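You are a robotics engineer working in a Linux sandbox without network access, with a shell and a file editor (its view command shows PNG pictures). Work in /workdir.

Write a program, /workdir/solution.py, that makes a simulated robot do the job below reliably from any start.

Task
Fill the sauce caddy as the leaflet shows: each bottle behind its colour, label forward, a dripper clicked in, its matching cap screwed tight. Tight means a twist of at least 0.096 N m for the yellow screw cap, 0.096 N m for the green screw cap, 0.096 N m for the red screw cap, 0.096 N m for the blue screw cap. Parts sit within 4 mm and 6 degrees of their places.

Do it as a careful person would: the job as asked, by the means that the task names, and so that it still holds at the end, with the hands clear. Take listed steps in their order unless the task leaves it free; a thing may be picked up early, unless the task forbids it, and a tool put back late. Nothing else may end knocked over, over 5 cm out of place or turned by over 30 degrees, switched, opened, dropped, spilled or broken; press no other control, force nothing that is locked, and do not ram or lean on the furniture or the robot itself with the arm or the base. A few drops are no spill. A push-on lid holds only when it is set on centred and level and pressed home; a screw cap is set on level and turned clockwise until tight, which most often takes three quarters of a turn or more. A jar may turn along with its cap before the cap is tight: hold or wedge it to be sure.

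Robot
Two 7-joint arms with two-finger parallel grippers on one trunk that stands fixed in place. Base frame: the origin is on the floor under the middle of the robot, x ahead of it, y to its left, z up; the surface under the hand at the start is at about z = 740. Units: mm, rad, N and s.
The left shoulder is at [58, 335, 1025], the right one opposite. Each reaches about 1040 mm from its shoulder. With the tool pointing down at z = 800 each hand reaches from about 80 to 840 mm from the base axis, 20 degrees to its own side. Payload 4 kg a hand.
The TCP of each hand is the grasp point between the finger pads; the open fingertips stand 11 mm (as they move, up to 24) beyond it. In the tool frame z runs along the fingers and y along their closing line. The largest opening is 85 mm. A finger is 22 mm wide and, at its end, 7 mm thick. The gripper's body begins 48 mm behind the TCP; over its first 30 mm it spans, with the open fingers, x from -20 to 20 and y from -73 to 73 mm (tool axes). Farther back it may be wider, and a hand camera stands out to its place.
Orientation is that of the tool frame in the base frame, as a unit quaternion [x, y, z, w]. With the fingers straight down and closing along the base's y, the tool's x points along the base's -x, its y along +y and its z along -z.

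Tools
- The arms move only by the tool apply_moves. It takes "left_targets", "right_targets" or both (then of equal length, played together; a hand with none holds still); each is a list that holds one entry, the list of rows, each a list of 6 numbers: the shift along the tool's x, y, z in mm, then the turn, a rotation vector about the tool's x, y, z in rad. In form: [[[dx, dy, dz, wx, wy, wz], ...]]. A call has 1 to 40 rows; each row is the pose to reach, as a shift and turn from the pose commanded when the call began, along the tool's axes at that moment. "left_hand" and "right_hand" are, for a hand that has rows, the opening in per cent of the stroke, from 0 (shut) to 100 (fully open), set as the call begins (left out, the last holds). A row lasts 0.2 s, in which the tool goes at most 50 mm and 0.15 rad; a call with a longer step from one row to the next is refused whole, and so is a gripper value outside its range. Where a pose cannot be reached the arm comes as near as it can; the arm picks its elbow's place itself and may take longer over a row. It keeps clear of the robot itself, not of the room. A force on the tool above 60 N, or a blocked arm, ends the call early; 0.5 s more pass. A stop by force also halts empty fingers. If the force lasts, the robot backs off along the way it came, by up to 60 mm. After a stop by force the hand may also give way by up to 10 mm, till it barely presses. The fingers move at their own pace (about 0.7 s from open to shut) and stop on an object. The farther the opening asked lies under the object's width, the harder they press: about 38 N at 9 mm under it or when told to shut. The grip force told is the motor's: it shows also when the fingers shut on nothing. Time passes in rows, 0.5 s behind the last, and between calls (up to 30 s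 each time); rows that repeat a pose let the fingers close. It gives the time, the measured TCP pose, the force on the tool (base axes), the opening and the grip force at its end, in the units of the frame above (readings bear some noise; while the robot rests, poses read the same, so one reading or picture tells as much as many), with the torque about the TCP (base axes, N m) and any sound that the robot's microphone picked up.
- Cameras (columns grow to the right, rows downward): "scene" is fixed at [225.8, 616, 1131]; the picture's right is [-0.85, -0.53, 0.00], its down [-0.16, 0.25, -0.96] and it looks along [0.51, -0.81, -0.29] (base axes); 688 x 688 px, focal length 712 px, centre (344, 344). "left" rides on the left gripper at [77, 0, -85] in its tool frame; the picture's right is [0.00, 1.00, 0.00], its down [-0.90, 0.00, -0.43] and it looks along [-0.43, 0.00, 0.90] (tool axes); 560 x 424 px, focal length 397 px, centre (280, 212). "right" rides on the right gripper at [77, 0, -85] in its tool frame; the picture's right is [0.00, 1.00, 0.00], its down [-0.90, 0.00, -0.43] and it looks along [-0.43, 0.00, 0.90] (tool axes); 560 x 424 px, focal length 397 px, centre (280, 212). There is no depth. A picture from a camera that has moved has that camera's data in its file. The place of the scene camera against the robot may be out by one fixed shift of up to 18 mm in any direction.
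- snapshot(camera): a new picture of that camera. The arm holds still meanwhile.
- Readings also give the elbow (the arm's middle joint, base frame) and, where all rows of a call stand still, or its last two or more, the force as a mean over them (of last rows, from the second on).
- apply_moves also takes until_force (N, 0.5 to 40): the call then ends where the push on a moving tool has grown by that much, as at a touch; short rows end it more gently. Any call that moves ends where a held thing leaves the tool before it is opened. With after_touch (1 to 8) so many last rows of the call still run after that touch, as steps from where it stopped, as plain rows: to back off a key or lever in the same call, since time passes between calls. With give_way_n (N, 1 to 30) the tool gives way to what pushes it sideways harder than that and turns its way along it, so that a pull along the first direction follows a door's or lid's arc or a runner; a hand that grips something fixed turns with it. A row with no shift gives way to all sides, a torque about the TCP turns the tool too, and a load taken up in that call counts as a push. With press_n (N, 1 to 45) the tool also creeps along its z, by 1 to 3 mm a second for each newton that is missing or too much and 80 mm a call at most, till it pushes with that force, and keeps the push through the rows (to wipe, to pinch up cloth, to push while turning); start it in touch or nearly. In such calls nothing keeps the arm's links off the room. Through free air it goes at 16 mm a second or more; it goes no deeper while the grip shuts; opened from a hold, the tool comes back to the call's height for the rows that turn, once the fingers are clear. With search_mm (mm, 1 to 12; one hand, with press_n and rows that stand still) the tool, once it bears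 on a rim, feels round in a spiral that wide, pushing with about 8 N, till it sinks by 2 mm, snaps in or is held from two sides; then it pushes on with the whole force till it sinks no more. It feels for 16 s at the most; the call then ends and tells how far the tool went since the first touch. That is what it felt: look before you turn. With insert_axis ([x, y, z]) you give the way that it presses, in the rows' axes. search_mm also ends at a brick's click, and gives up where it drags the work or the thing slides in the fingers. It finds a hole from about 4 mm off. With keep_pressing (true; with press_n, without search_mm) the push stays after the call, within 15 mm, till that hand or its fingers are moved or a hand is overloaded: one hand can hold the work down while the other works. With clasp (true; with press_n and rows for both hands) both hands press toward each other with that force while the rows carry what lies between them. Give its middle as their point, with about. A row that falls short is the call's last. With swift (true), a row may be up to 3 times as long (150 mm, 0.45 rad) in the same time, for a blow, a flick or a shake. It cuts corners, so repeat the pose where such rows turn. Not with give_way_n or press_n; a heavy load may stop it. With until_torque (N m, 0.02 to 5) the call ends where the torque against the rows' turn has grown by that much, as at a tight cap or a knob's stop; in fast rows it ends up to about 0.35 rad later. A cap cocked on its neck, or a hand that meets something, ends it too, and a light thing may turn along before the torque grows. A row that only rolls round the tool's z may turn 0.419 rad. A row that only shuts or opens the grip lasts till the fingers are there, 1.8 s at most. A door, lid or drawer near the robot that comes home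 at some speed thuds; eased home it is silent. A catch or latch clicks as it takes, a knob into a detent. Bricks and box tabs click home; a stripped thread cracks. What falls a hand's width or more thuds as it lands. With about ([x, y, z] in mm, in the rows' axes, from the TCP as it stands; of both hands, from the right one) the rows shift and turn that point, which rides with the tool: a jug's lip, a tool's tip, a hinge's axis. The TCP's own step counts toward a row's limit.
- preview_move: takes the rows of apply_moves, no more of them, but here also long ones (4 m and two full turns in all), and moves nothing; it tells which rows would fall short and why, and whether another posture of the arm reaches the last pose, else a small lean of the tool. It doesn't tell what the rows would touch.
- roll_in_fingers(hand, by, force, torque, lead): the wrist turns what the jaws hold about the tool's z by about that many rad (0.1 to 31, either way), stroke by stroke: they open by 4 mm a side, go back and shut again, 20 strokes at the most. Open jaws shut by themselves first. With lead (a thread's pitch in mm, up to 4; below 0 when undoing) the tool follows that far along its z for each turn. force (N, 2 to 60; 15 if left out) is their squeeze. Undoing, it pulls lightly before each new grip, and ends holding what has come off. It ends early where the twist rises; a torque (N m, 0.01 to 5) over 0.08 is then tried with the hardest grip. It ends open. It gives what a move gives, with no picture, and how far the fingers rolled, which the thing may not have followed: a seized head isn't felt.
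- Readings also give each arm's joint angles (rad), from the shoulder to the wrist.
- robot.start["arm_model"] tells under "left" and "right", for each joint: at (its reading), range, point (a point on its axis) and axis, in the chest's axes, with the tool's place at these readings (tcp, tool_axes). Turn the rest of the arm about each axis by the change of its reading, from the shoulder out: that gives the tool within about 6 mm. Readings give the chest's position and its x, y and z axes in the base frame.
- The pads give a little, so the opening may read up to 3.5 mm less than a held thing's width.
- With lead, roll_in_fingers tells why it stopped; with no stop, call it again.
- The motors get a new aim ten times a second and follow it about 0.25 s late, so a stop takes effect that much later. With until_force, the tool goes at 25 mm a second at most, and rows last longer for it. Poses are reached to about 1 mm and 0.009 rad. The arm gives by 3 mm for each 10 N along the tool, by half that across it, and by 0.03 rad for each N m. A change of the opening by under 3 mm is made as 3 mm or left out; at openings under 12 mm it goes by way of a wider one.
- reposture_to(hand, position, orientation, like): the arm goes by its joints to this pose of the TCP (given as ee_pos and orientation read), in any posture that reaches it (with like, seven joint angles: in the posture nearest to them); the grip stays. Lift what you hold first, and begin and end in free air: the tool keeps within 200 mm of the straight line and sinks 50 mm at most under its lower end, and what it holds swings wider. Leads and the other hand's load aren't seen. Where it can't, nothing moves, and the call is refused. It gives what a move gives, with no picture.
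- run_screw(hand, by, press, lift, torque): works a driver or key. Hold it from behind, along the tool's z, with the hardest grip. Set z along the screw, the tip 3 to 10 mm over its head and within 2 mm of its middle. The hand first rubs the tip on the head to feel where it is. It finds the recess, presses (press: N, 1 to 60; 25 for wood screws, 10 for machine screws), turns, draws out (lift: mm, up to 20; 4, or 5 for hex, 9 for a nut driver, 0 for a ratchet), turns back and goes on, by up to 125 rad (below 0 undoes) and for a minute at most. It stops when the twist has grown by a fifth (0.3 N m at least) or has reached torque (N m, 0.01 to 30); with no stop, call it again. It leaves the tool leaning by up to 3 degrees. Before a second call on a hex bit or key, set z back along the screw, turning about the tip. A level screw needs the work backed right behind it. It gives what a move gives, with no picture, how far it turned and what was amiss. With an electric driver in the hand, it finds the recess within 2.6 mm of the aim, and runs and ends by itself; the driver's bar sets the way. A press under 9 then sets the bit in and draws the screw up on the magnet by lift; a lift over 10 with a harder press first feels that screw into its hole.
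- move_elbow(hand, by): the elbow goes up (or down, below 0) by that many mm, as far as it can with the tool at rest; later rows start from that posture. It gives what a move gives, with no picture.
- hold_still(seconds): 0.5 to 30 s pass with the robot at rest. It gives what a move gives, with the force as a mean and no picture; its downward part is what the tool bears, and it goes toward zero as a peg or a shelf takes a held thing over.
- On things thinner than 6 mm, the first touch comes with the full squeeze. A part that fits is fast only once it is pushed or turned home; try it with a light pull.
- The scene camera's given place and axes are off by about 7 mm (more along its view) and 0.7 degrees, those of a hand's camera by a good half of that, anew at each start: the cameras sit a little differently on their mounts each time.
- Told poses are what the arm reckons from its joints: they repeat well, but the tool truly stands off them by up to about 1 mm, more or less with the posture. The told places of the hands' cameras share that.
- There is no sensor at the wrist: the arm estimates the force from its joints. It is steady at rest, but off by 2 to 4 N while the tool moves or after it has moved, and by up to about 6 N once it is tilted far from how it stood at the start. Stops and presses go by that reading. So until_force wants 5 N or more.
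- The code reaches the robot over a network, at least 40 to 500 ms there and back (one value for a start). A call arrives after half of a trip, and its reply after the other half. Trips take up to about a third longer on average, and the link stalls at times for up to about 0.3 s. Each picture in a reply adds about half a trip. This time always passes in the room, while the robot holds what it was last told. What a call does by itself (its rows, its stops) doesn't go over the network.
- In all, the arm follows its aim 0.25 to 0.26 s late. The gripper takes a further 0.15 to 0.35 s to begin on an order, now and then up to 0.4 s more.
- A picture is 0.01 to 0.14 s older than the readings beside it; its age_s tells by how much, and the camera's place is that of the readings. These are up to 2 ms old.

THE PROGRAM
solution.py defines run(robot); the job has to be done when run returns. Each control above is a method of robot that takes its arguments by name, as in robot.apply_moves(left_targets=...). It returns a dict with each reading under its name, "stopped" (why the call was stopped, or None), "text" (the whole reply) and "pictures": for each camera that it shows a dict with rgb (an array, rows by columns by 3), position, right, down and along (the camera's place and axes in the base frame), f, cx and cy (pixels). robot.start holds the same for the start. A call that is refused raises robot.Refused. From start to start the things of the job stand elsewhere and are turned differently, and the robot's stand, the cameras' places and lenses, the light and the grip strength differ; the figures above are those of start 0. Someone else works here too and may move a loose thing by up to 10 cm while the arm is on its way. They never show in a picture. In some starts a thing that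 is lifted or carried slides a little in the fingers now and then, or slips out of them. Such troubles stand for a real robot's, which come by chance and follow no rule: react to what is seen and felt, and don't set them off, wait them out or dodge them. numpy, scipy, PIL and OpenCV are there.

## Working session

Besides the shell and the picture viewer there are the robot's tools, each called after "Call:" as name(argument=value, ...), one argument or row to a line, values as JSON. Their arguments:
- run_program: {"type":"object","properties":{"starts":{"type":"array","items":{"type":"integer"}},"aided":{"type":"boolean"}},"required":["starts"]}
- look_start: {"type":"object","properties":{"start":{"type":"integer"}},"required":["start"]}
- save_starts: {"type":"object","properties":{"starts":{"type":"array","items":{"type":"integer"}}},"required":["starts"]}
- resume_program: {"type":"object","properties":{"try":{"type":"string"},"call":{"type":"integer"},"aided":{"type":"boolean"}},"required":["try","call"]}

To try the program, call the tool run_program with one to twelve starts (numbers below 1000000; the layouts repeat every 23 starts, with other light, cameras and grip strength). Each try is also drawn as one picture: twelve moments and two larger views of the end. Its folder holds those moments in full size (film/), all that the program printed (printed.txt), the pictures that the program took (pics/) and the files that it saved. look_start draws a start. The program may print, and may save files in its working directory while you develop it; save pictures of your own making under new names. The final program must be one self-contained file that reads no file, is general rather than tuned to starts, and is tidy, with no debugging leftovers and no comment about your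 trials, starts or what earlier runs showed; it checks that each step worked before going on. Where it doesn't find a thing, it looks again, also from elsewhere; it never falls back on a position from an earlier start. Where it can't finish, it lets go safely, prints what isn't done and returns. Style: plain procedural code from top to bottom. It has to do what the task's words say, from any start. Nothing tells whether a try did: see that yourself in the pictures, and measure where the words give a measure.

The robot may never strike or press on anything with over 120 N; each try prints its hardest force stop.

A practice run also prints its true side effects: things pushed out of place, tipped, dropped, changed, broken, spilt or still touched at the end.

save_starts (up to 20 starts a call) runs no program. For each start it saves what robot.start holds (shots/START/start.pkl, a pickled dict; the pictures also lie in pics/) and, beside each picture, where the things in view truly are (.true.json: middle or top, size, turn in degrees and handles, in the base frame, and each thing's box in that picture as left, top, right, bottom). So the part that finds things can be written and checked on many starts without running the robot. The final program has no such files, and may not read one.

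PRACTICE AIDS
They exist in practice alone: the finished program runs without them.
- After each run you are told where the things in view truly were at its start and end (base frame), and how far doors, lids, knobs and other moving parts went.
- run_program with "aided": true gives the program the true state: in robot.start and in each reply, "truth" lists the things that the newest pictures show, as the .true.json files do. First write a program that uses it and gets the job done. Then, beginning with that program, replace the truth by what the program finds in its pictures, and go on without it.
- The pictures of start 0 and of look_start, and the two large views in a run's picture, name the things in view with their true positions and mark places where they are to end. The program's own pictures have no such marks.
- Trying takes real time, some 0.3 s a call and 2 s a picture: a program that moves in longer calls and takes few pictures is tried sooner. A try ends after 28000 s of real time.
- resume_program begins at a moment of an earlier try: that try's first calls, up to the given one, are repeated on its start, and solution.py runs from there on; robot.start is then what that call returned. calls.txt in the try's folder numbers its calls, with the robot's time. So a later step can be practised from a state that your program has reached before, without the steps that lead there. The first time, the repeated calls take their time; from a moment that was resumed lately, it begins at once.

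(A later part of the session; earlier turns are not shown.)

```bash
cd /workdir; for r in 025_start113 025_start122 025_start110; do for n in $(grep "cap done" runs/$r/notes.txt | head -2 | cut -d/ -f1); do echo $r; sed 's/ J\[[^]]*\] E\[[^]]*\]//; s/ T\[[^]]*\]//' runs/$r/moves.txt | awk -v n=$n '$1>n-3 && $1<=n' | cut -c1-220; done; done; echo; r=025_start122; n=$(grep "into cap" runs/$r/notes.txt | head -1 | cut -d/ -f1); sed 's/ J\[[^]]*\] E\[[^]]*\]//; s/ T\[[^]]*\]//' runs/$r/moves.txt | awk -v n=$n '$1>n-3 && $1<=n+1' | cut -c1-220;  sed 's/ J\[[^]]*\] E\[[^]]*\]//; s/ T\[[^]]*\]//' runs/027*/moves.txt | awk 'NR%4==3' | cut -c1-200
```

```text
025_start113
478 apply t610.9 [795.3, 129.3, 925.3] F[-3.3, -3.9, -1.6] w0.0 28.9  
479 apply t613.0 [794.6, 129.0, 915.9] F[-5.0, -4.3, 0.3] w0.0 25.8 stopped in row 7 (right hand): the force on the tool changed by as much as was asked; the commanded pose now lies on the row's line, as far along as the
480 apply t614.4 [795.4, 128.9, 930.8] F[-3.9, -3.5, -0.7] w42.0 0.0  
025_start113
610 apply t812.1 [792.2, 62.0, 925.0] F[-3.7, -1.2, -1.5] w0.0 25.7  
611 apply t814.2 [792.1, 61.7, 916.2] F[-3.2, -2.2, 0.3] w0.0 26.0 stopped in row 8 (right hand): the force on the tool changed by as much as was asked; the commanded pose now lies on the row's line, as far along as the 
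612 apply t815.7 [791.6, 62.0, 931.0] F[-3.2, -1.7, -1.9] w42.0 0.0  
025_start122
459 apply t625.0 [772.4, 116.3, 923.7] F[-1.4, -0.2, 0.3] w0.0 29.3  
460 apply t627.6 [772.3, 116.1, 911.3] F[-0.9, 0.0, 1.9] w0.0 26.8 stopped in row 8 (right hand): the force on the tool changed by as much as was asked; the commanded pose now lies on the row's line, as far along as the 
461 apply t629.1 [772.3, 115.3, 925.9] F[-1.0, 1.2, -0.2] w42.0 0.0  
025_start122
596 apply t843.1 [786.1, 47.5, 923.6] F[-1.0, 0.9, -0.9] w0.0 29.5  
597 apply t845.6 [785.8, 48.3, 911.4] F[-1.1, 0.6, 1.1] w0.0 27.2 stopped in row 8 (right hand): the force on the tool changed by as much as was asked; the commanded pose now lies on the row's line, as far along as the t
598 apply t846.6 [785.8, 47.6, 925.7] F[-2.2, 0.4, -0.2] w42.0 0.1  
025_start110
503 apply t719.5 [782.3, 124.7, 925.2] F[0.2, 0.3, -2.7] w0.0 28.8  
504 apply t722.3 [782.4, 125.4, 911.6] F[-0.2, 1.1, -1.3] w0.0 30.5 stopped in row 8 (right hand): the force on the tool changed by as much as was asked; the commanded pose now lies on the row's line, as far along as the
505 apply t723.9 [782.3, 124.9, 926.7] F[0.8, 0.8, -2.1] w42.1 0.0  
025_start110
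627 apply t918.1 [787.5, 56.8, 924.8] F[-0.2, 0.4, -1.6] w0.0 32.4  
628 apply t920.6 [787.2, 57.2, 911.7] F[1.2, 1.4, 0.2] w0.0 30.9 stopped in row 8 (right hand): the force on the tool changed by as much as was asked; the commanded pose now lies on the row's line, as far along as the to
629 apply t921.7 [787.2, 56.5, 926.2] F[1.2, 0.7, -2.5] w42.1 0.1  

367 apply t469.2 [778.4, 111.1, 913.4] F[-1.2, 1.8, 2.2] w28.8 37.0  
368 apply t470.3 [778.7, 109.8, 908.8] F[-1.2, 2.3, 1.8] w28.8 37.0  
369 apply t472.9 [779.2, 109.7, 897.0] F[-0.8, 1.2, 1.9] w28.8 36.3 stopped in row 10 (right hand): the force on the tool changed by as much as was asked; the commanded pose now lies on the row's line, as far along as th
370 apply t474.3 [779.2, 109.8, 897.0] F[-0.9, 1.2, 1.4] w28.8 22.7  
3 apply t877.2 [804.7, 73.0, 908.3] F[1.2, 0.1, 3.0] w0.0 26.8  
7 apply t883.6 [804.7, 73.3, 908.4] F[1.1, 0.8, 3.5] w0.0 26.7  
11 apply t889.5 [804.3, 72.8, 908.0] F[0.7, -0.9, 4.8] w0.0 27.1  
15 apply t896.1 [804.1, 73.6, 908.1] F[0.5, -0.8, 4.5] w0.0 27.2  
19 apply t902.2 [804.1, 73.5, 908.2] F[0.5, -0.8, 2.9] w0.0 26.1  
23 apply t908.6 [804.3, 73.6, 908.2] F[2.4, -0.7, 3.0] w0.0 27.0  
27 apply t915.0 [804.7, 73.1, 908.2] F[-0.1, -2.4, 3.3] w0.0 27.4  
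31 apply t921.5 [803.8, 74.0, 908.3] F[-0.1, -2.1, 5.0] w0.0 27.0  
35 apply t927.5 [803.8, 73.0, 908.3] F[1.0, 1.5, 3.9] w0.0 27.3  
39 apply t933.4 [804.7, 74.3, 908.2] F[1.5, -1.8, 3.5] w0.0 26.9  
43 apply t939.8 [804.4, 74.0, 908.2] F[0.6, -0.2, 3.3] w0.0 26.9  
47 apply t945.7 [804.1, 73.6, 908.2] F[2.0, 0.3, 3.4] w0.0 27.2  
51 apply t951.6 [804.5, 73.3, 908.1] F[0.0, -0.5, 2.6] w0.0 26.6  
55 apply t958.4 [804.3, 73.3, 907.9] F[0.0, -1.0, 3.5] w0.0 27.1  
```

```bash
cd /workdir; cmp solution.py src/solution_v6_final.py && echo same; wc -l solution.py; cat src/build.sh; cat solution.py | sed -n 1,420p
```

```text
same
1143 solution.py
#!/bin/bash
cd /workdir/src
if [ "$1" = final ]; then grep -v '#D$' main.py > ../solution.py; else cat main.py devtail.py > ../solution.py; fi
python -m py_compile ../solution.py
"""Fill the sauce caddy: bottles into their pockets, drippers clicked in, caps screwed tight.

The right hand does the work. It leans forward to reach the caddy, with its camera on top and
looking down at what it grips. Positions are in mm along the base axes, with z counted from the
table top. Angles are in degrees. A check that fails raises RuntimeError, and the step is tried again.
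"""
import cv2
import numpy as np
from scipy import ndimage
from scipy.optimize import least_squares, linear_sum_assignment
from scipy.spatial.transform import Rotation

UP = np.array([0.0, 0.0, 1.0])
COLOURS = ("yellow", "green", "red", "blue")
TRIES = 8

# The arm and the room.
SHOULDER = np.array([58.0, -335.0, 1025.0])
WRIST_LENGTH = 309.5
WRIST_SPAN = (270, 722)
WRIST_LIMIT_Y = -365
FINGERTIP = [-11, 0, 24]
TUCKED = [1.1, 1.1, 1.45, 1.75, -1.6, 0.9, 0.8]
PITCHES = (42, 45, 48, 51, 54, 57)
TRANSIT = 215
HOVER = 170

# The parts.
CADDY_TOP = 36
POCKET_FLOOR = 10
POCKET_SIDES = (102, 34, -34, -102)
BOTTLE_SHOULDER = 80
BOTTLE_RING = 109
BOTTLE_TOP = 116
NECK_TOP = POCKET_FLOOR + BOTTLE_TOP
DRIPPER_IN_STAND = 32
DRIPPER_LENGTH = 24
DRIPPER_TOP = NECK_TOP + 16
CAP_HEIGHT = 34
CAP_RADIUS = 14.25
THREAD_START = NECK_TOP + 26
THREAD_PITCH = 3
CAP_TOP = NECK_TOP + 20.5
THREAD_TURN = 730
TIGHT = 0.096

# Grips: the TCP's height, how far it stays behind the part's axis, the opening and the part's width.
GRIPS = {"bottle": (77, 7, 56, 42), "neck": (124, 6, 34, 20.5), "dripper": (44.5, 8, 24, 13.5),
         "cap": (38, 6, 42, 28.5)}
SCREW_GRIP = 22.5
MOST_SAG = 8

# The spacing and number of the places to try, along a spiral, while a part bears on the rim of its seat.
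NUDGES = {"bottle": (0.8, 6), "neck": (0.8, 6), "dripper": (0.9, 12), "cap": (0.45, 25)}

# Colours as (red against green, blue against both, lightness), relative to the table's wood.
TAG_TINTS = np.array([[0.02, -0.85, 0.05], [-0.7, 0.07, -0.08], [0.85, -0.22, -0.1], [-0.42, 0.97, -0.1]])
CAP_TINTS = np.array([[0.02, -0.42, 0.09], [-0.5, 0.16, -0.03], [0.47, 0.0, 0.03], [-0.26, 0.68, -0.02]])
SAUCE_TINTS = np.array([[0.1, -0.58, -0.12], [-0.28, -0.04, -0.11], [0.52, -0.16, -0.16], [0.03, 0.1, -0.24]])
WHITE_TINT = np.array([-0.13, 0.26, 0.16])

state = {}


# ---------------------------------------------------------------- geometry

def heading(yaw):
    return np.array([np.cos(np.radians(yaw)), np.sin(np.radians(yaw)), 0.0])


def yaw_matrix(yaw):
    return np.array([heading(yaw), heading(yaw + 90), UP]).T


def attitude(yaw, pitch):
    """The tool's axes with the fingers leaning by pitch from straight down toward yaw."""
    return yaw_matrix(yaw) @ Rotation.from_euler("y", -pitch, degrees=True).as_matrix() @ np.diag([1.0, -1, -1])


def yaw_of(tool):
    return np.degrees(np.arctan2(tool[1, 2], tool[0, 2]))


def at_height(point, z):
    return np.array([point[0], point[1], z], float)


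def apart(a, b):
    return np.hypot(a[0] - b[0], a[1] - b[1])


def wrapped(angle, period=360):
    return (angle + period / 2) % period - period / 2


def circle(radius, n=48):
    """An outline: rows of (point, outward normal)."""
    normals = np.array([heading(360 * i / n) for i in range(n)])
    return np.stack([radius * normals, normals], 1)


def rectangle(x, y, deep, wide, corner, spacing=2.0):
    rows = []
    for side in range(4):
        out, along = heading(90 * side), heading(90 * side + 90)
        reach, length = (deep, wide) if side % 2 == 0 else (wide, deep)
        for t in np.linspace(-1, 1, max(3, int((length - 2 * corner) / spacing))):
            rows.append([[x, y, 0] + out * reach / 2 + along * t * (length / 2 - corner), out])
    return np.array(rows)


def turned(outline, yaw):
    return (outline @ yaw_matrix(yaw).T).transpose(1, 0, 2)


def level_grid(centre, half, step):
    n = np.round(np.broadcast_to(half, 2) / step).astype(int)
    x, y = np.meshgrid(np.arange(-n[0], n[0] + 1) * step, np.arange(-n[1], n[1] + 1) * step, indexing="ij")
    return np.stack([x, y, 0 * x], -1) + centre


TAGS = np.concatenate([rectangle(-34, y, 14, 44, 2) for y in POCKET_SIDES])
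POCKETS = np.concatenate([rectangle(8, y, 43, 43, 7) for y in POCKET_SIDES])
CADDY = np.concatenate([TAGS, POCKETS, rectangle(0, 0, 110, 290, 6, 3)])
SQUARE = rectangle(0, 0, 40.5, 40.5, 7, 1.5)
RING = circle(10.8)
NECK = np.concatenate([circle(6.1), RING])
CAP = circle(CAP_RADIUS)
HOLE = circle(1.7, 24)
NOZZLE = np.concatenate([HOLE, circle(6.5)])


def hand_boxes(opening):
    """The hand as boxes in the tool frame: rows of (one corner, the opposite corner), fingers first."""
    h = opening / 2
    tip = np.interp(h, [0, 12, 21, 26, 42.5], [24, 23.2, 21, 19.3, 11])
    half = np.array([[[-11, h, tip - 8], [11, h + 8, tip]],
                     [[-11, h, tip - 42], [11, h + 14, tip - 7]],
                     [[-14, h - 3, tip - 60], [14, h + 32, tip - 41]],
                     [[-20, 0, -60], [20, h + 38, -48]],
                     [[-20, 0, -95], [20, 73, -60]],
                     [[-55, 0, -160], [0, 30, -95]]])
    return np.stack([half, half * [1, -1, 1]], 1).reshape(-1, 2, 3)


def clearance(tcp, tool, opening, posts):
    """The gap between the hand and upright posts, given as rows of (x, y, radius, top)."""
    if not len(posts):
        return np.inf
    steps = np.stack(np.meshgrid(*[np.linspace(0, 1, n) for n in (5, 5, 7)]), -1).reshape(-1, 3)
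    points = np.concatenate([a + steps * (b - a) for a, b in hand_boxes(opening)]) @ tool.T + tcp
    posts = np.array(posts)
    beside = np.linalg.norm(points[:, None, :2] - posts[:, :2], axis=2) - posts[:, 2]
    return np.maximum(beside, points[:, 2:] - posts[:, 3]).min()


def reachable(tcp, tool):
    wrist = tcp - WRIST_LENGTH * tool[:, 2]
    span = np.linalg.norm(wrist + state["level"] * UP - SHOULDER)
    return WRIST_SPAN[0] < span < WRIST_SPAN[1] and wrist[1] > WRIST_LIMIT_Y


def natural_yaw(point):
    return 0.7 * np.degrees(np.arctan2(point[1] - SHOULDER[1], point[0] - SHOULDER[0]))


def grip_point(kind, point, yaw):
    return at_height(point, GRIPS[kind][0]) - GRIPS[kind][1] * heading(yaw)


def in_caddy(ahead, side, z):
    centre, yaw = state["caddy"]
    return at_height(centre + yaw_matrix(yaw) @ [ahead, side, 0], z)


def pocket(colour, z):
    return in_caddy(8, state["sides"][colour], z)


def bottle_posts(point, foot=0):
    return [[point[0], point[1], radius, foot + top] for radius, top in ((27, 83), (20, 93), (11.5, BOTTLE_TOP))]


def table_posts(skip=None):
    """All that is known to stand on the table, but for what stands at skip."""
    posts = [[*in_caddy(x, y, 0)[:2], 20, CADDY_TOP] for x in (-39, 0, 39) for y in np.linspace(-129, 129, 12)]
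    posts += [[*point[:2], 14.5, CAP_HEIGHT] for point in state["caps"].values()]
    for point in state["drippers"]:
        posts += [[*point[:2], 7, DRIPPER_IN_STAND], [*point[:2], 32, 16]]
    for point, _ in state["bottles"].values():
        posts += bottle_posts(point)
    return [post for post in posts if skip is None or apart(post, skip) > 8]


# ---------------------------------------------------------------- moving

def tool_pose():
    reply = state["reply"]
    return reply["right_ee_pos"] - state["level"] * UP, Rotation.from_quat(reply["right_orientation"]).as_matrix()


def opening():
    return state["reply"]["right_gripper_width"]


def rows_from(tcp, tool, poses):
    return [[np.r_[(p - tcp) @ tool, Rotation.from_matrix(tool.T @ r).as_rotvec()].tolist() for p, r in poses]]


def line(start, end, step, ease=False):
    """Poses from start to end, at most step mm and 0.13 rad apart."""
    twist = Rotation.from_matrix(start[1].T @ end[1]).as_rotvec()
    n = max(np.linalg.norm(end[0] - start[0]) / step, np.linalg.norm(twist) / 0.13, 1) * (1.5 if ease else 1)
    t = np.linspace(0, 1, int(np.ceil(n)) + 1)[1:]
    return [(start[0] + s * (end[0] - start[0]), start[1] @ Rotation.from_rotvec(s * twist).as_matrix())
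            for s in (t * t * (3 - 2 * t) if ease else t)]


def play(robot, origin, poses, width=None, **options):
    """Run through poses. The origin is the measured pose in free air and the last aim in contact."""
    if width is not None:
        options["right_hand"] = float(np.clip(width / 0.85, 0, 100))
    reply = robot.apply_moves(right_targets=rows_from(*origin, poses), **options)
    state["reply"] = reply
    state["aim"] = tool_pose() if reply["stopped"] else poses[-1]
    state["clicked"] |= "heard: snap" in reply["text"] or "heard: click" in reply["text"]
    if state["held"] and opening() < GRIPS[state["held"]["kind"]][3] - 4.5:
        kind, state["held"] = state["held"]["kind"], None
        raise RuntimeError(f"the {kind} slipped out of the fingers")
    if reply["stopped"] and "until_force" not in options:
        raise RuntimeError(f"the arm was stopped: {reply['stopped']}")
    return reply


def move(robot, tcp, tool=None, step=40, width=None):
    start = tool_pose()
    play(robot, start, line(start, (tcp, start[1] if tool is None else tool), step, ease=True), width)
    if np.linalg.norm(tool_pose()[0] - tcp) > 6:
        raise RuntimeError("the arm fell short of its aim")


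def set_fingers(robot, width):
    play(robot, state["aim"], [state["aim"]], width)


def tuck_elbow(robot, least=55):
    """Keep the elbow swung inward, away from the wall on the right, and low enough for the wrist to stay bent."""
    tcp, tool = tool_pose()
    reply = state["reply"]
    axis = tcp + state["level"] * UP - WRIST_LENGTH * tool[:, 2] - SHOULDER
    axis /= np.linalg.norm(axis)
    elbow = reply["right_elbow"] - SHOULDER
    elbow -= axis * (elbow @ axis)
    inward = np.cross(UP, axis) / np.linalg.norm(np.cross(UP, axis))
    swivel = np.degrees(np.arctan2(elbow @ inward, elbow @ np.cross(axis, inward)))
    bend = reply["right_joint angles"][5]
    goal = min(max(least, swivel + 70 * (0.9 - bend)), 88)
    if (swivel < 5 or bend < 0.1) and tcp[2] > HOVER - 10:
        state["reply"] = robot.reposture_to(hand="right", position=list(reply["right_ee_pos"]),
                                            orientation=list(reply["right_orientation"]), like=TUCKED)
    elif 5 <= swivel < goal - 12:
        by = np.linalg.norm(elbow) * (heading(goal)[0] - heading(swivel)[0])
        state["reply"] = robot.move_elbow(hand="right", by=float(by))


def rise(robot, height=TRANSIT):
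    tcp, _ = tool_pose()
    if tcp[2] < height - 3:
        move(robot, at_height(tcp, height), step=20 if state["held"] else 40)


def travel(robot, tcp, tool, width=None):
    """Go to a pose from above, crossing the table over everything that stands on it."""
    height = TRANSIT if state["held"] or state["topped"] else HOVER
    rise(robot, height)
    tuck_elbow(robot)
    start, end = tool_pose(), (at_height(tcp, max(tcp[2], height)), tool)
    twist = Rotation.from_matrix(start[1].T @ tool).as_rotvec()
    legs = int(np.ceil(max(np.linalg.norm(end[0] - start[0]) / 100, np.linalg.norm(twist) / 0.3, 0.1)))
    for s in np.arange(1, legs + 1) / legs:
        move(robot, start[0] + s * (end[0] - start[0]), start[1] @ Rotation.from_rotvec(s * twist).as_matrix(),
             width=width)
        tuck_elbow(robot)
    if tcp[2] < height:
        move(robot, tcp, tool)


def lower_to_touch(robot, depth, force=7, step=2.5):
    """Go straight down until the hand or its load bears on something; tell whether it did."""
    start = tool_pose()
    poses = line(start, (start[0] - depth * UP, start[1]), max(step, depth / 38))
    return bool(play(robot, start, poses, until_force=force)["stopped"])


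def settle(robot, tcp, tool):
    """Come down to a pose from above in shrinking steps, each of which takes out the error of the one before."""
    drop = tool_pose()[0][2] - tcp[2] - 12
    if drop > 5 and lower_to_touch(robot, drop, 10, 5):
        raise RuntimeError("something was in the hand's way")
    for above, step in ((5, 6), (0, 4)):
        move(robot, tcp + above * UP, tool, step)


def feel_seat(robot, tcp, tool, above):
    """Lower the held part until it bears; gives how far the TCP then stands over the height of its aim."""
    settle(robot, tcp + above * UP, tool)
    touched = lower_to_touch(robot, above + 16)
    if not touched or tool_pose()[0][2] < tcp[2] - 5:
        raise RuntimeError(f"the {state['held']['kind']} met nothing where its seat should be")
    return tool_pose()[0][2] - tcp[2]


def lower_into(robot, tcp, tool, above, slack):
    """Tell whether the held part went into its seat: to within slack of the aim, or well below the seat's rim."""
    spacing, count = NUDGES[state["held"]["kind"]]
    aims = [tcp + spacing * np.sqrt(k) * heading(yaw_of(tool) + 42.5 + 137.5 * k) for k in range(count)]
    heights = []
    for aim in aims:
        heights.append(feel_seat(robot, aim, tool, above))
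        if heights[-1] < max(slack, max(heights) - slack - 1):
            return True
    return feel_seat(robot, aims[np.argmin(heights)], tool, above) < max(heights) - slack - 1


def take(robot, kind):
    set_fingers(robot, 0)
    width = opening()
    if abs(width - GRIPS[kind][3]) > 3.5:
        set_fingers(robot, GRIPS[kind][2])
        raise RuntimeError(f"the fingers closed to {width} mm instead of on the {kind}")
    state["held"] = {"kind": kind, "from": tool_pose()}


def release(robot, width):
    state["held"] = None
    set_fingers(robot, width)
    move(robot, tool_pose()[0] + 25 * UP, step=15)


def set_down(robot, tcp, tool):
    """Stand the held part down by touch, which starts high for a bottle, as it may hang low in the fingers."""
    kind = state["held"]["kind"]
    above = 40 if kind == "bottle" else 16
    travel(robot, at_height(tcp, TRANSIT), tool)
    lower_into(robot, tcp, tool, above, 3.5 if kind == "dripper" else above + 4)
    release(robot, GRIPS[kind][2])


def let_go(robot):
    """Put what the hand holds back where it came from, or else straight down, and lift the open hand clear."""
    for attempt in range(4):
        try:
            if state["held"] and attempt < 3:
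                set_down(robot, *state["held"]["from"])
            elif state["held"]:
                lower_to_touch(robot, 180)
            if state["reply"]["right_finger_force"] > 5:
                release(robot, opening() + 9)
            rise(robot)
            return
        except (RuntimeError, robot.Refused) as reason:
            print("While letting go:", reason)


def recover(robot, reason):
    print("Trying again:", reason)
    state["failures"] += 1
    let_go(robot)


def get_ready(robot):
    """Park the left hand and roll the right one so that its camera comes out on top."""
    start = (robot.start["left_ee_pos"] * np.ones(3), Rotation.from_quat(robot.start["left_orientation"]).as_matrix())
    robot.apply_moves(left_targets=rows_from(*start, line(start, (np.array([300, 330, 1200]), start[1]), 40)))
    for _ in range(2):
        rows = [[0, 0, 0, 0, 0, np.pi / 8 * i] for i in range(1, 5)]
        state["reply"] = robot.apply_moves(right_targets=[rows], right_hand=100)


# ---------------------------------------------------------------- pictures

def camera(pic, mount=None):
    mount = state["mount"] if mount is None else mount
    position = pic["position"] + pic["axes"] @ mount[:3] - state["level"] * UP
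    return position, pic["axes"] @ Rotation.from_rotvec(mount[3:]).as_matrix()


def project(pic, points, mount=None):
    position, axes = camera(pic, mount)
    q = (points - position) @ axes
    return q[..., :2] / np.maximum(q[..., 2:], 1.0) * pic["f"] + pic["centre"]


def place_hand(pic):
    """Work out the hand's pose from the camera's, and which pixels the fingers leave clear."""
    told = np.mean(state["told"], 0)
    pic["tool"] = pic["axes"] @ told[:, :3].T
    pic["tcp"] = pic["position"] - state["level"] * UP - pic["tool"] @ told[:, 3]
    state["eye"] = (camera(pic)[0] - pic["tcp"]) @ pic["tool"]
    hidden = np.zeros(pic["rgb"].shape[:2], np.uint8)
    for box in hand_boxes(pic["opening"])[:8]:
        corners = np.stack(np.meshgrid(*box.T), -1).reshape(-1, 3) @ pic["tool"].T + pic["tcp"]
        cv2.fillConvexPoly(hidden, cv2.convexHull(np.round(project(pic, corners)).astype(np.int32)), 1)
    pic["clear"] = 1 - cv2.dilate(hidden, np.ones((3, 3), np.uint8)).astype(np.float32)


def look(robot):
    raw = robot.snapshot(camera="right")["pictures"]["right"]
    left, _, right = np.linalg.svd(np.array([raw["right"], raw["down"], raw["along"]], float).T)
    pic = {"rgb": np.asarray(raw["rgb"], np.float32), "position": np.array(raw["position"], float),
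           "axes": left @ right, "f": raw["f"], "centre": np.array([raw["cx"], raw["cy"]]) - 0.5, "opening": opening()}
    tcp, tool = tool_pose()
    state["told"].append(tool.T @ np.c_[pic["axes"], pic["position"] - state["level"] * UP - tcp])
    place_hand(pic)
    return pic


def look_from(robot, point, height, yaw, pitch, width=85):
    """Take a picture with the TCP at a height and the camera over a point, or as far behind it as its lean asks."""
    height += 8 * (state["failures"] % 3)
```

```bash
cd /workdir; sed -n 420,800p solution.py
```

```text
    height += 8 * (state["failures"] % 3)
    for turn in sorted(range(-60, 61, 5), key=abs):
        tool = attitude(yaw + turn, pitch)
        eye = tool @ state["eye"]
        behind = (height + eye[2] - point[2]) * np.tan(np.radians(max(pitch - PITCHES[0], 0)))
        tcp = at_height(point - eye - behind * heading(yaw + turn), height)
        if reachable(tcp, tool):
            travel(robot, tcp, tool, None if state["held"] else width)
            return look(robot)
    raise RuntimeError("the camera cannot get there")


def sample(pic, points):
    """The colours at a grid of points in space, and which of them the picture shows."""
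    pixels = project(pic, points).astype(np.float32)
    colours = cv2.remap(pic["rgb"], pixels, None, cv2.INTER_CUBIC, borderMode=cv2.BORDER_REPLICATE)
    return np.maximum(colours, 0), cv2.remap(pic["clear"], pixels, None, cv2.INTER_LINEAR) > 0.99


def tint(pics, points):
    """The usual colour at some points, whatever the light; infinite where no picture shows them."""
    shown = [colours[seen] for colours, seen in (sample(pic, points.reshape(1, -1, 3)) for pic in pics)]
    red, green, blue = np.log(np.concatenate(shown) + 12).T
    if not len(red):
        return np.full(3, np.inf)
    return np.median([red - green, blue - (red + green) / 2, (red + green + blue) / 10], axis=1) - state["wood"]


def nearest_colour(value, tints):
    misses = np.linalg.norm(tints - value, axis=1)
    return COLOURS[misses.argmin()] if misses.min() < min(0.5, np.linalg.norm(value)) else None


def edge_field(colours, seen):
    """The direction of the edge at each point, as a doubled angle, fading out where edges are faint."""
    gx = ndimage.gaussian_filter(colours, (1, 1, 0), order=(1, 0, 0))
    gy = ndimage.gaussian_filter(colours, (1, 1, 0), order=(0, 1, 0))
    faint = 0.04 * (ndimage.gaussian_filter(colours.mean(2), 2) + 25)
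    scale = ndimage.binary_erosion(seen, iterations=2) / ((gx ** 2 + gy ** 2).sum(2) + faint ** 2)
    return np.float32([(gx ** 2 - gy ** 2).sum(2) * scale, (2 * gx * gy).sum(2) * scale])


def outline_score(field, outline, yaw, step):
    """For each place, how well the edges around it follow an outline: 1 at best."""
    points, normals = turned(outline, yaw)
    cells = np.round(points[:, :2] / step).astype(int)
    reach = np.abs(cells).max(0)
    score = 0
    for part, weight in zip(field, (normals[:, 0] ** 2 - normals[:, 1] ** 2, 2 * normals[:, 0] * normals[:, 1])):
        kernel = np.zeros(2 * reach + 1, np.float32)
        np.add.at(kernel, tuple((cells + reach).T), weight / len(cells))
        score = score + cv2.filter2D(part, -1, kernel, borderType=cv2.BORDER_CONSTANT)
    return score


def search(pic, outline, centre, within, step, yaws=(0,)):
    """The best place and yaw for a level outline near a centre, and its score."""
    grid = level_grid(centre, within + np.linalg.norm(outline[:, 0], axis=1).max() + 4 * step, step)
    field = edge_field(*sample(pic, grid))
    near = np.linalg.norm(grid - centre, axis=2) <= within
    scores = np.array([outline_score(field, outline, yaw, step) * near for yaw in yaws])
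    k, i, j = np.unravel_index(scores.argmax(), scores.shape)
    return grid[i, j], yaws[k], scores[k, i, j]


def edge_offsets(pic, points, normals, reach):
    """How far along each normal the strongest edge lies, and whether there is one."""
    t = np.linspace(-reach, reach, 25)
    colours, seen = sample(pic, points[:, None] + t[:, None] * normals[:, None])
    slope = np.linalg.norm(ndimage.gaussian_filter1d(colours, 1.5, axis=1, order=1, mode="nearest"), axis=2)
    best = slope.argmax(1)
    k = np.clip(best, 2, len(t) - 3)
    a, b, c = (slope[np.arange(len(k)), k + d] for d in (-1, 0, 1))
    offsets = t[k] + (t[1] - t[0]) * np.clip(0.5 * (c - a) / np.maximum(2 * b - a - c, 1e-6), -1, 1)
    return offsets, seen.all(1) & (k == best)


def refine(pic, outline, centre, yaw, reaches):
    """Fit a level outline to the edges near it; gives its centre, yaw and scale."""
    centre, scale = np.array(centre, float), 1.0
    for reach in reaches:
        arms, normals = turned(outline, yaw)
        offsets, good = edge_offsets(pic, centre + scale * arms, normals, reach)
        rows = np.c_[normals[:, :2], np.cross(arms, normals)[:, 2], (arms * normals).sum(1)]
        weight = good * 1.0
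        for _ in range(6):
            change = np.linalg.solve(rows.T * weight @ rows + 0.01 * np.eye(4), rows.T * weight @ offsets)
            weight = good / (1 + ((offsets - rows @ change) / (0.15 * reach)) ** 2)
        centre[:2] += change[:2]
        yaw += np.degrees(change[2])
        scale += change[3]
    return centre, yaw, scale


def true_place(pic, centre, scale):
    """Where an outline stands that looked larger by scale than it is."""
    eye = camera(pic)[0]
    return eye + (centre - eye) / scale


# ---------------------------------------------------------------- finding the parts

SURVEY = ((600, -280, 0, 36), (720, -290, 0, 25), (720, -110, 5, 25), (700, 70, 20, 28), (580, 110, 20, 28),
          (580, -90, 10, 28))


def survey(robot):
    """Pictures of the whole table, taken from a little elsewhere after each failure."""
    shift = 15 * (state["failures"] % 3)
    return [look_from(robot, np.array([x + shift, y + shift, 0]), 290 - 1.5 * shift, yaw, pitch)
            for x, y, yaw, pitch in SURVEY]


def spot(pics, outline, z, least):
    """The places on the table, best first, where the pictures agree on a round outline at a height."""
    grid = level_grid(np.array([690, -80, z]), (190, 380), 1)
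    total, count = 0, 0
    for pic in pics:
        colours, seen = sample(pic, grid)
        weight = ndimage.minimum_filter(seen, 15)
        total = total + weight * outline_score(edge_field(colours, seen), outline, 0, 1)
        count = count + weight
    score = total / (count + 0.4)
    peaks = (score == ndimage.maximum_filter(score, 31)) & (score > least)
    return list(grid[peaks][np.argsort(-score[peaks])])


def spot_small_parts(pics):
    state["caps"] = {}
    for point in spot(pics, CAP, CAP_HEIGHT, 0.33):
        colour = nearest_colour(tint(pics, point + circle(9)[:, 0]), CAP_TINTS)
        if colour:
            state["caps"].setdefault(colour, point)
    state["drippers"] = [point for point in spot(pics, NOZZLE, DRIPPER_IN_STAND, 0.33)
                         if np.linalg.norm(tint(pics, point + circle(4.2)[:, 0]) - WHITE_TINT) < 0.18][:4]


def see_caddy(pic, centre, within, yaws):
    """The caddy's centre, yaw and apparent scale in a picture, or None."""
    centre, yaw, score = search(pic, CADDY, at_height(centre, CADDY_TOP), within, 2, yaws)
    return refine(pic, TAGS, centre, yaw, (4, 2.5, 2)) if score > 0.25 else None


def tag_misses(pics):
    """For each pocket's tag, how far its colour lies from each of the four."""
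    tints = [tint(pics, in_caddy(-34, side, CADDY_TOP) + circle(4)[:, 0]) for side in POCKET_SIDES]
    return np.linalg.norm(np.array(tints)[:, None] - TAG_TINTS, axis=2)


def find_caddy(pics):
    """Find the caddy in the picture that shows it best, and read the order of its colours."""
    yaws = np.arange(-44, 45, 2)
    found = [search(pic, CADDY, np.array([750, 0, CADDY_TOP]), 190, 2, yaws) for pic in pics]
    best = np.argmax([score for _, _, score in found])
    state["caddy"] = refine(pics[best], TAGS, *found[best][:2], (4, 2.5, 2))[:2]
    misses = np.minimum(tag_misses(pics), 9)
    pockets, colours = linear_sum_assignment(misses)
    if found[best][2] < 0.35 or misses[pockets, colours].max() > 0.5:
        raise RuntimeError("the caddy was not found")
    state["sides"] = {COLOURS[c]: POCKET_SIDES[p] for p, c in zip(pockets, colours)}


def edge_misses(pic, points, tangents, pixels, mount):
    at = project(pic, points, mount)
    along, off = project(pic, points + tangents, mount) - at, pixels - at
    return (along[:, 0] * off[:, 1] - along[:, 1] * off[:, 0]) / np.linalg.norm(along, axis=1)


def see_fingers(pics):
    """The straight edges of the open finger pads: a blend of the pictures, points, tangents and pixels."""
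    pic = dict(pics[0], rgb=np.mean([p["rgb"] for p in pics], 0), clear=np.ones_like(pics[0]["clear"]))
    half = pic["opening"] / 2
    rows = [[[-11, half, z], [0, -1, 0], [0, 0, 1]] for z in np.linspace(-6, 4, 12)]
    rows += [[[x, half, 11], [0, -1, 0], [1, 0, 0]] for x in np.linspace(-5, 5, 12)]
    points, normals, tangents = (np.concatenate([rows, np.array(rows) * [1, -1, 1]]) @ pic["tool"].T).transpose(1, 0, 2)
    shifts = np.stack(np.meshgrid(*[np.arange(-13, 14)] * 3), -1).reshape(-1, 1, 3) + pic["tcp"]
    outside, inside = (np.log(sample(pic, points + shifts + d * normals)[0].mean(2) + 12) for d in (0.6, -0.6))
    points = points + pic["tcp"]
    near = points - pic["tcp"] + shifts[(outside - inside).sum(1).argmax()]
    offsets, good = edge_offsets(pic, near, normals, 2)
    return pic, points[good], tangents[good], project(pic, near + offsets[:, None] * normals)[good]


def calibrate(pics):
    """Work out how the camera sits on its mount, and the table's height, from the fingers and the tags."""
    centre, yaw = state["caddy"]
    views = []
    for pic in pics:
        place_hand(pic)
        seen = see_caddy(pic, centre, 14, yaw + np.arange(-1, 2))
        if seen:
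            arms, normals = turned(TAGS, seen[1])
            offsets, good = edge_offsets(pic, seen[0] + seen[2] * arms, normals, 2)
            views.append((pic, TAGS[good], project(pic, seen[0] + seen[2] * arms + offsets[:, None] * normals)[good]))
    fingers = see_fingers(pics)

    def misses(x):
        parts = [4 * edge_misses(*fingers, x[:6])]
        for pic, outline, pixels in views:
            arms, normals = turned(outline, x[9])
            parts.append(edge_misses(pic, x[6:9] + arms + 0.1 * normals, np.cross(UP, normals), pixels, x[:6]))
        return np.concatenate(parts)

    fit = least_squares(misses, np.r_[state["mount"], centre, yaw], loss="soft_l1", f_scale=0.4,
                        x_scale=[1, 1, 1, 0.003, 0.003, 0.003, 1, 1, 1, 0.3])
    if len(views) < 3 or len(fingers[1]) < 36 or np.percentile(np.abs(fit.fun), 75) > 1.2:
        raise RuntimeError("the camera's views did not agree")
    state["mount"], state["caddy"] = fit.x[:6], (at_height(fit.x[6:9], CADDY_TOP), fit.x[9])
    state["level"] += fit.x[8] - CADDY_TOP
    for pic in pics:
        place_hand(pic)


def explore(robot):
    """Look over the whole table, find the caddy and set up the camera."""
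    pics = survey(robot)
    state["wood"] = np.zeros(3)
    state["wood"] = tint(pics, level_grid(np.array([680, -150, 0]), (150, 270), 10))
    find_caddy(pics)
    yaw = state["caddy"][1]
    close = [look_from(robot, in_caddy(ahead, side, 0), HOVER, yaw + turn, 45)
             for ahead, side, turn in ((-110, 0, 0), (-70, 50, 20), (-70, -40, -10))]
    calibrate(pics + close)
    spot_small_parts(pics)
    state["survey"] = pics


def look_again(robot):
    """Look over the whole table once more for the caddy, the caps and the drippers."""
    pics = survey(robot)
    find_caddy(pics)
    spot_small_parts(pics)
    return pics


def measure_pocket(robot, colour, pitch):
    """Measure the caddy from where the hand will stand when it fills this pocket."""
    centre, yaw = state["caddy"]
    pic = look_from(robot, pocket(colour, 0) - 60 * heading(yaw), HOVER, yaw, pitch)
    seen = see_caddy(pic, centre, 20, yaw + np.arange(-6, 7, 2))
    if not seen:
        raise RuntimeError("the caddy is not where it was")
    arm = yaw_matrix(seen[1]) @ [8, state["sides"][colour], 0]
    state["caddy"] = (seen[0] + (seen[2] - 1) * arm, seen[1])


def follow_caddy(colour, pic):
    """Take up the caddy's new place if a picture from afar shows that it has been moved."""
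    centre, yaw = state["caddy"]
    before = pocket(colour, 0)
    seen = see_caddy(pic, centre, 20, yaw + np.arange(-6, 7, 2))
    if not seen:
        raise RuntimeError("the caddy is not where it was")
    state["caddy"] = (at_height(true_place(pic, seen[0], seen[2]), CADDY_TOP), seen[1])
    if apart(pocket(colour, 0), before) < 2.5:
        state["caddy"] = (centre, yaw)


def see_neck(pic, point, foot, within, least=0.62):
    """The axis of the open bottle that stands near a point, or None."""
    centre, _, score = search(pic, NECK, at_height(point, foot + BOTTLE_RING + 3), within, 0.6)
    if score < least:
        return None
    return refine(pic, RING, at_height(centre, foot + BOTTLE_RING), 0, (1.6, 1, 0.8))[0]


def see_square(pic, point):
    """The yaw of a side of the bottle that stands on the table at a point."""
    centre, yaw, _ = search(pic, SQUARE, at_height(point, BOTTLE_SHOULDER), 2, 0.6, np.arange(-45, 45, 3))
    return refine(pic, SQUARE, centre, yaw, (2.5, 2))[1]


def see_round(pic, outline, point, within, step, least=0.4):
    """The centre of a cap's or dripper's top near a point, or None."""
    centre, _, score = search(pic, outline, point, within, step)
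    if score <= least:
        return None
    return refine(pic, HOLE if outline is NOZZLE else outline, centre, 0, (1.2, 0.8))[0]


def label_contrast(pic, point, yaw):
    """How strongly lines of print show on that side of a bottle which faces against yaw."""
    side, z = np.meshgrid(np.linspace(-9, 9, 37), np.linspace(35, 74, 79))
    face = at_height(point, 0) - 21 * heading(yaw) + side[..., None] * heading(yaw + 90) + z[..., None] * UP
    colours, seen = sample(pic, face)
    rows = np.log(colours + 12).mean(1)[seen.all(1)]
    if len(rows) < 30:
        return 0
    lines = ndimage.gaussian_filter1d(rows, 1, axis=0) - ndimage.gaussian_filter1d(rows, 6, axis=0)
    return np.abs(lines).mean(0).max()


def find_label(robot, point, yaw):
    """Of a bottle's four sides, the yaw that looks squarely at the label: the far side's if no other shows print."""
    sides = sorted((wrapped(yaw + 90 * k) for k in range(4)), key=abs)
    for side in sides[:3]:
        eye = point - 100 * heading(side)
        eye[1] = max(eye[1], WRIST_LIMIT_Y + 10)
        if label_contrast(look_from(robot, eye, HOVER, natural_yaw(eye), 28), point, side) > 0.03:
            return side
    return sides[3]


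def sauce_colour(pics, point):
    return nearest_colour(tint(pics, at_height(point, 88) + circle(15.5)[:, 0]), SAUCE_TINTS)


def find_bottles(robot, colours):
    """Find these bottles on the table, each with its axis and the yaw of its label."""
    pics = state.pop("survey", None) or look_again(robot)
    state["bottles"] = {}
    seated = [pocket(colour, 0) for colour in COLOURS]
    points = [p for p in spot(pics, NECK, BOTTLE_TOP - 3, 0.25) if min(apart(p, q) for q in seated) > 60]
    points.sort(key=lambda p: sauce_colour(pics, p) is None)
    for point in points[:len(colours) + 4]:
        if len(state["bottles"]) == len(colours):
            return
        pic = look_from(robot, point, HOVER, natural_yaw(point), 42)
        point = see_neck(pic, point, 0, 25)
        if point is not None:
            colour = sauce_colour([pic], point)
            if colour in colours and colour not in state["bottles"]:
                state["bottles"][colour] = (point, find_label(robot, point, see_square(pic, point)))
    if not state["bottles"]:
        raise RuntimeError("no bottle was found")


# ---------------------------------------------------------------- bottles

def pocket_pitch(colour):
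    """The steepest lean with which the hand can set a bottle into its pocket."""
    yaw = state["caddy"][1]
    for pitch in PITCHES:
        if all(reachable(pocket(colour, z) - 7 * heading(yaw), attitude(yaw, pitch)) for z in (85, TRANSIT)):
            return pitch
    raise RuntimeError(f"the {colour} pocket is out of reach")


def body_room(colour, point, yaw, posts):
    """The hand's room to grip a bottle by its sides, label toward the wrist; negative if there is none."""
    tcp, tool = grip_point("bottle", point, yaw), attitude(yaw, pocket_pitch(colour))
    if not (-50 < yaw < 60 and reachable(tcp, tool) and reachable(at_height(tcp, TRANSIT), tool)):
        return -99
    return clearance(tcp, tool, GRIPS["bottle"][2], posts) - 4


def placing_room(colour):
    """The hand's room to take a bottle as it stands and set it into its pocket."""
    point, yaw = state["bottles"][colour]
    others = [post for c, (p, _) in state["bottles"].items() if c != colour for post in bottle_posts(p)]
    caddy_yaw = state["caddy"][1]
    tcp = grip_point("bottle", pocket(colour, 0), caddy_yaw) + POCKET_FLOOR * UP
    return min(body_room(colour, point, yaw, table_posts(point)),
               clearance(tcp, attitude(caddy_yaw, pocket_pitch(colour)), 50, others) - 4)


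def reach_for_bottle(robot, colour, kind, hand_yaw, pitch):
    """Check a bottle's place from above and from between the fingers, then grip it."""
    known, yaw = state["bottles"][colour]
    pic = look_from(robot, known, HOVER, hand_yaw, pitch, GRIPS["bottle"][2])
    point = see_neck(pic, known, 0, 10)
    if point is None or apart(point, known) > 4 or abs(wrapped(see_square(pic, point) - yaw, 90)) > 5:
        raise RuntimeError(f"the {colour} bottle is not where it was")
    tool = attitude(hand_yaw, pitch)
    travel(robot, at_height(grip_point(kind, point, hand_yaw), HOVER), tool, GRIPS[kind][2])
    settle(robot, grip_point(kind, point, hand_yaw), tool)
    if see_neck(look(robot), point, 0, 2.5, 0.4) is None:
        raise RuntimeError(f"the {colour} bottle is not between the fingers")
    take(robot, kind)
    del state["bottles"][colour]
    return point


def stand_bottle(robot, colour, place, tcp, tool):
    """Stand the held bottle on the table and see where it came to rest and which way its label faces."""
    set_down(robot, tcp, tool)
    pic = look_from(robot, place, HOVER, natural_yaw(place), PITCHES[0])
    point = see_neck(pic, place, 0, 20)
    if point is None:
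        raise RuntimeError(f"the {colour} bottle is not where it was set down")
    state["bottles"][colour] = (point, find_label(robot, point, see_square(pic, point)))
```

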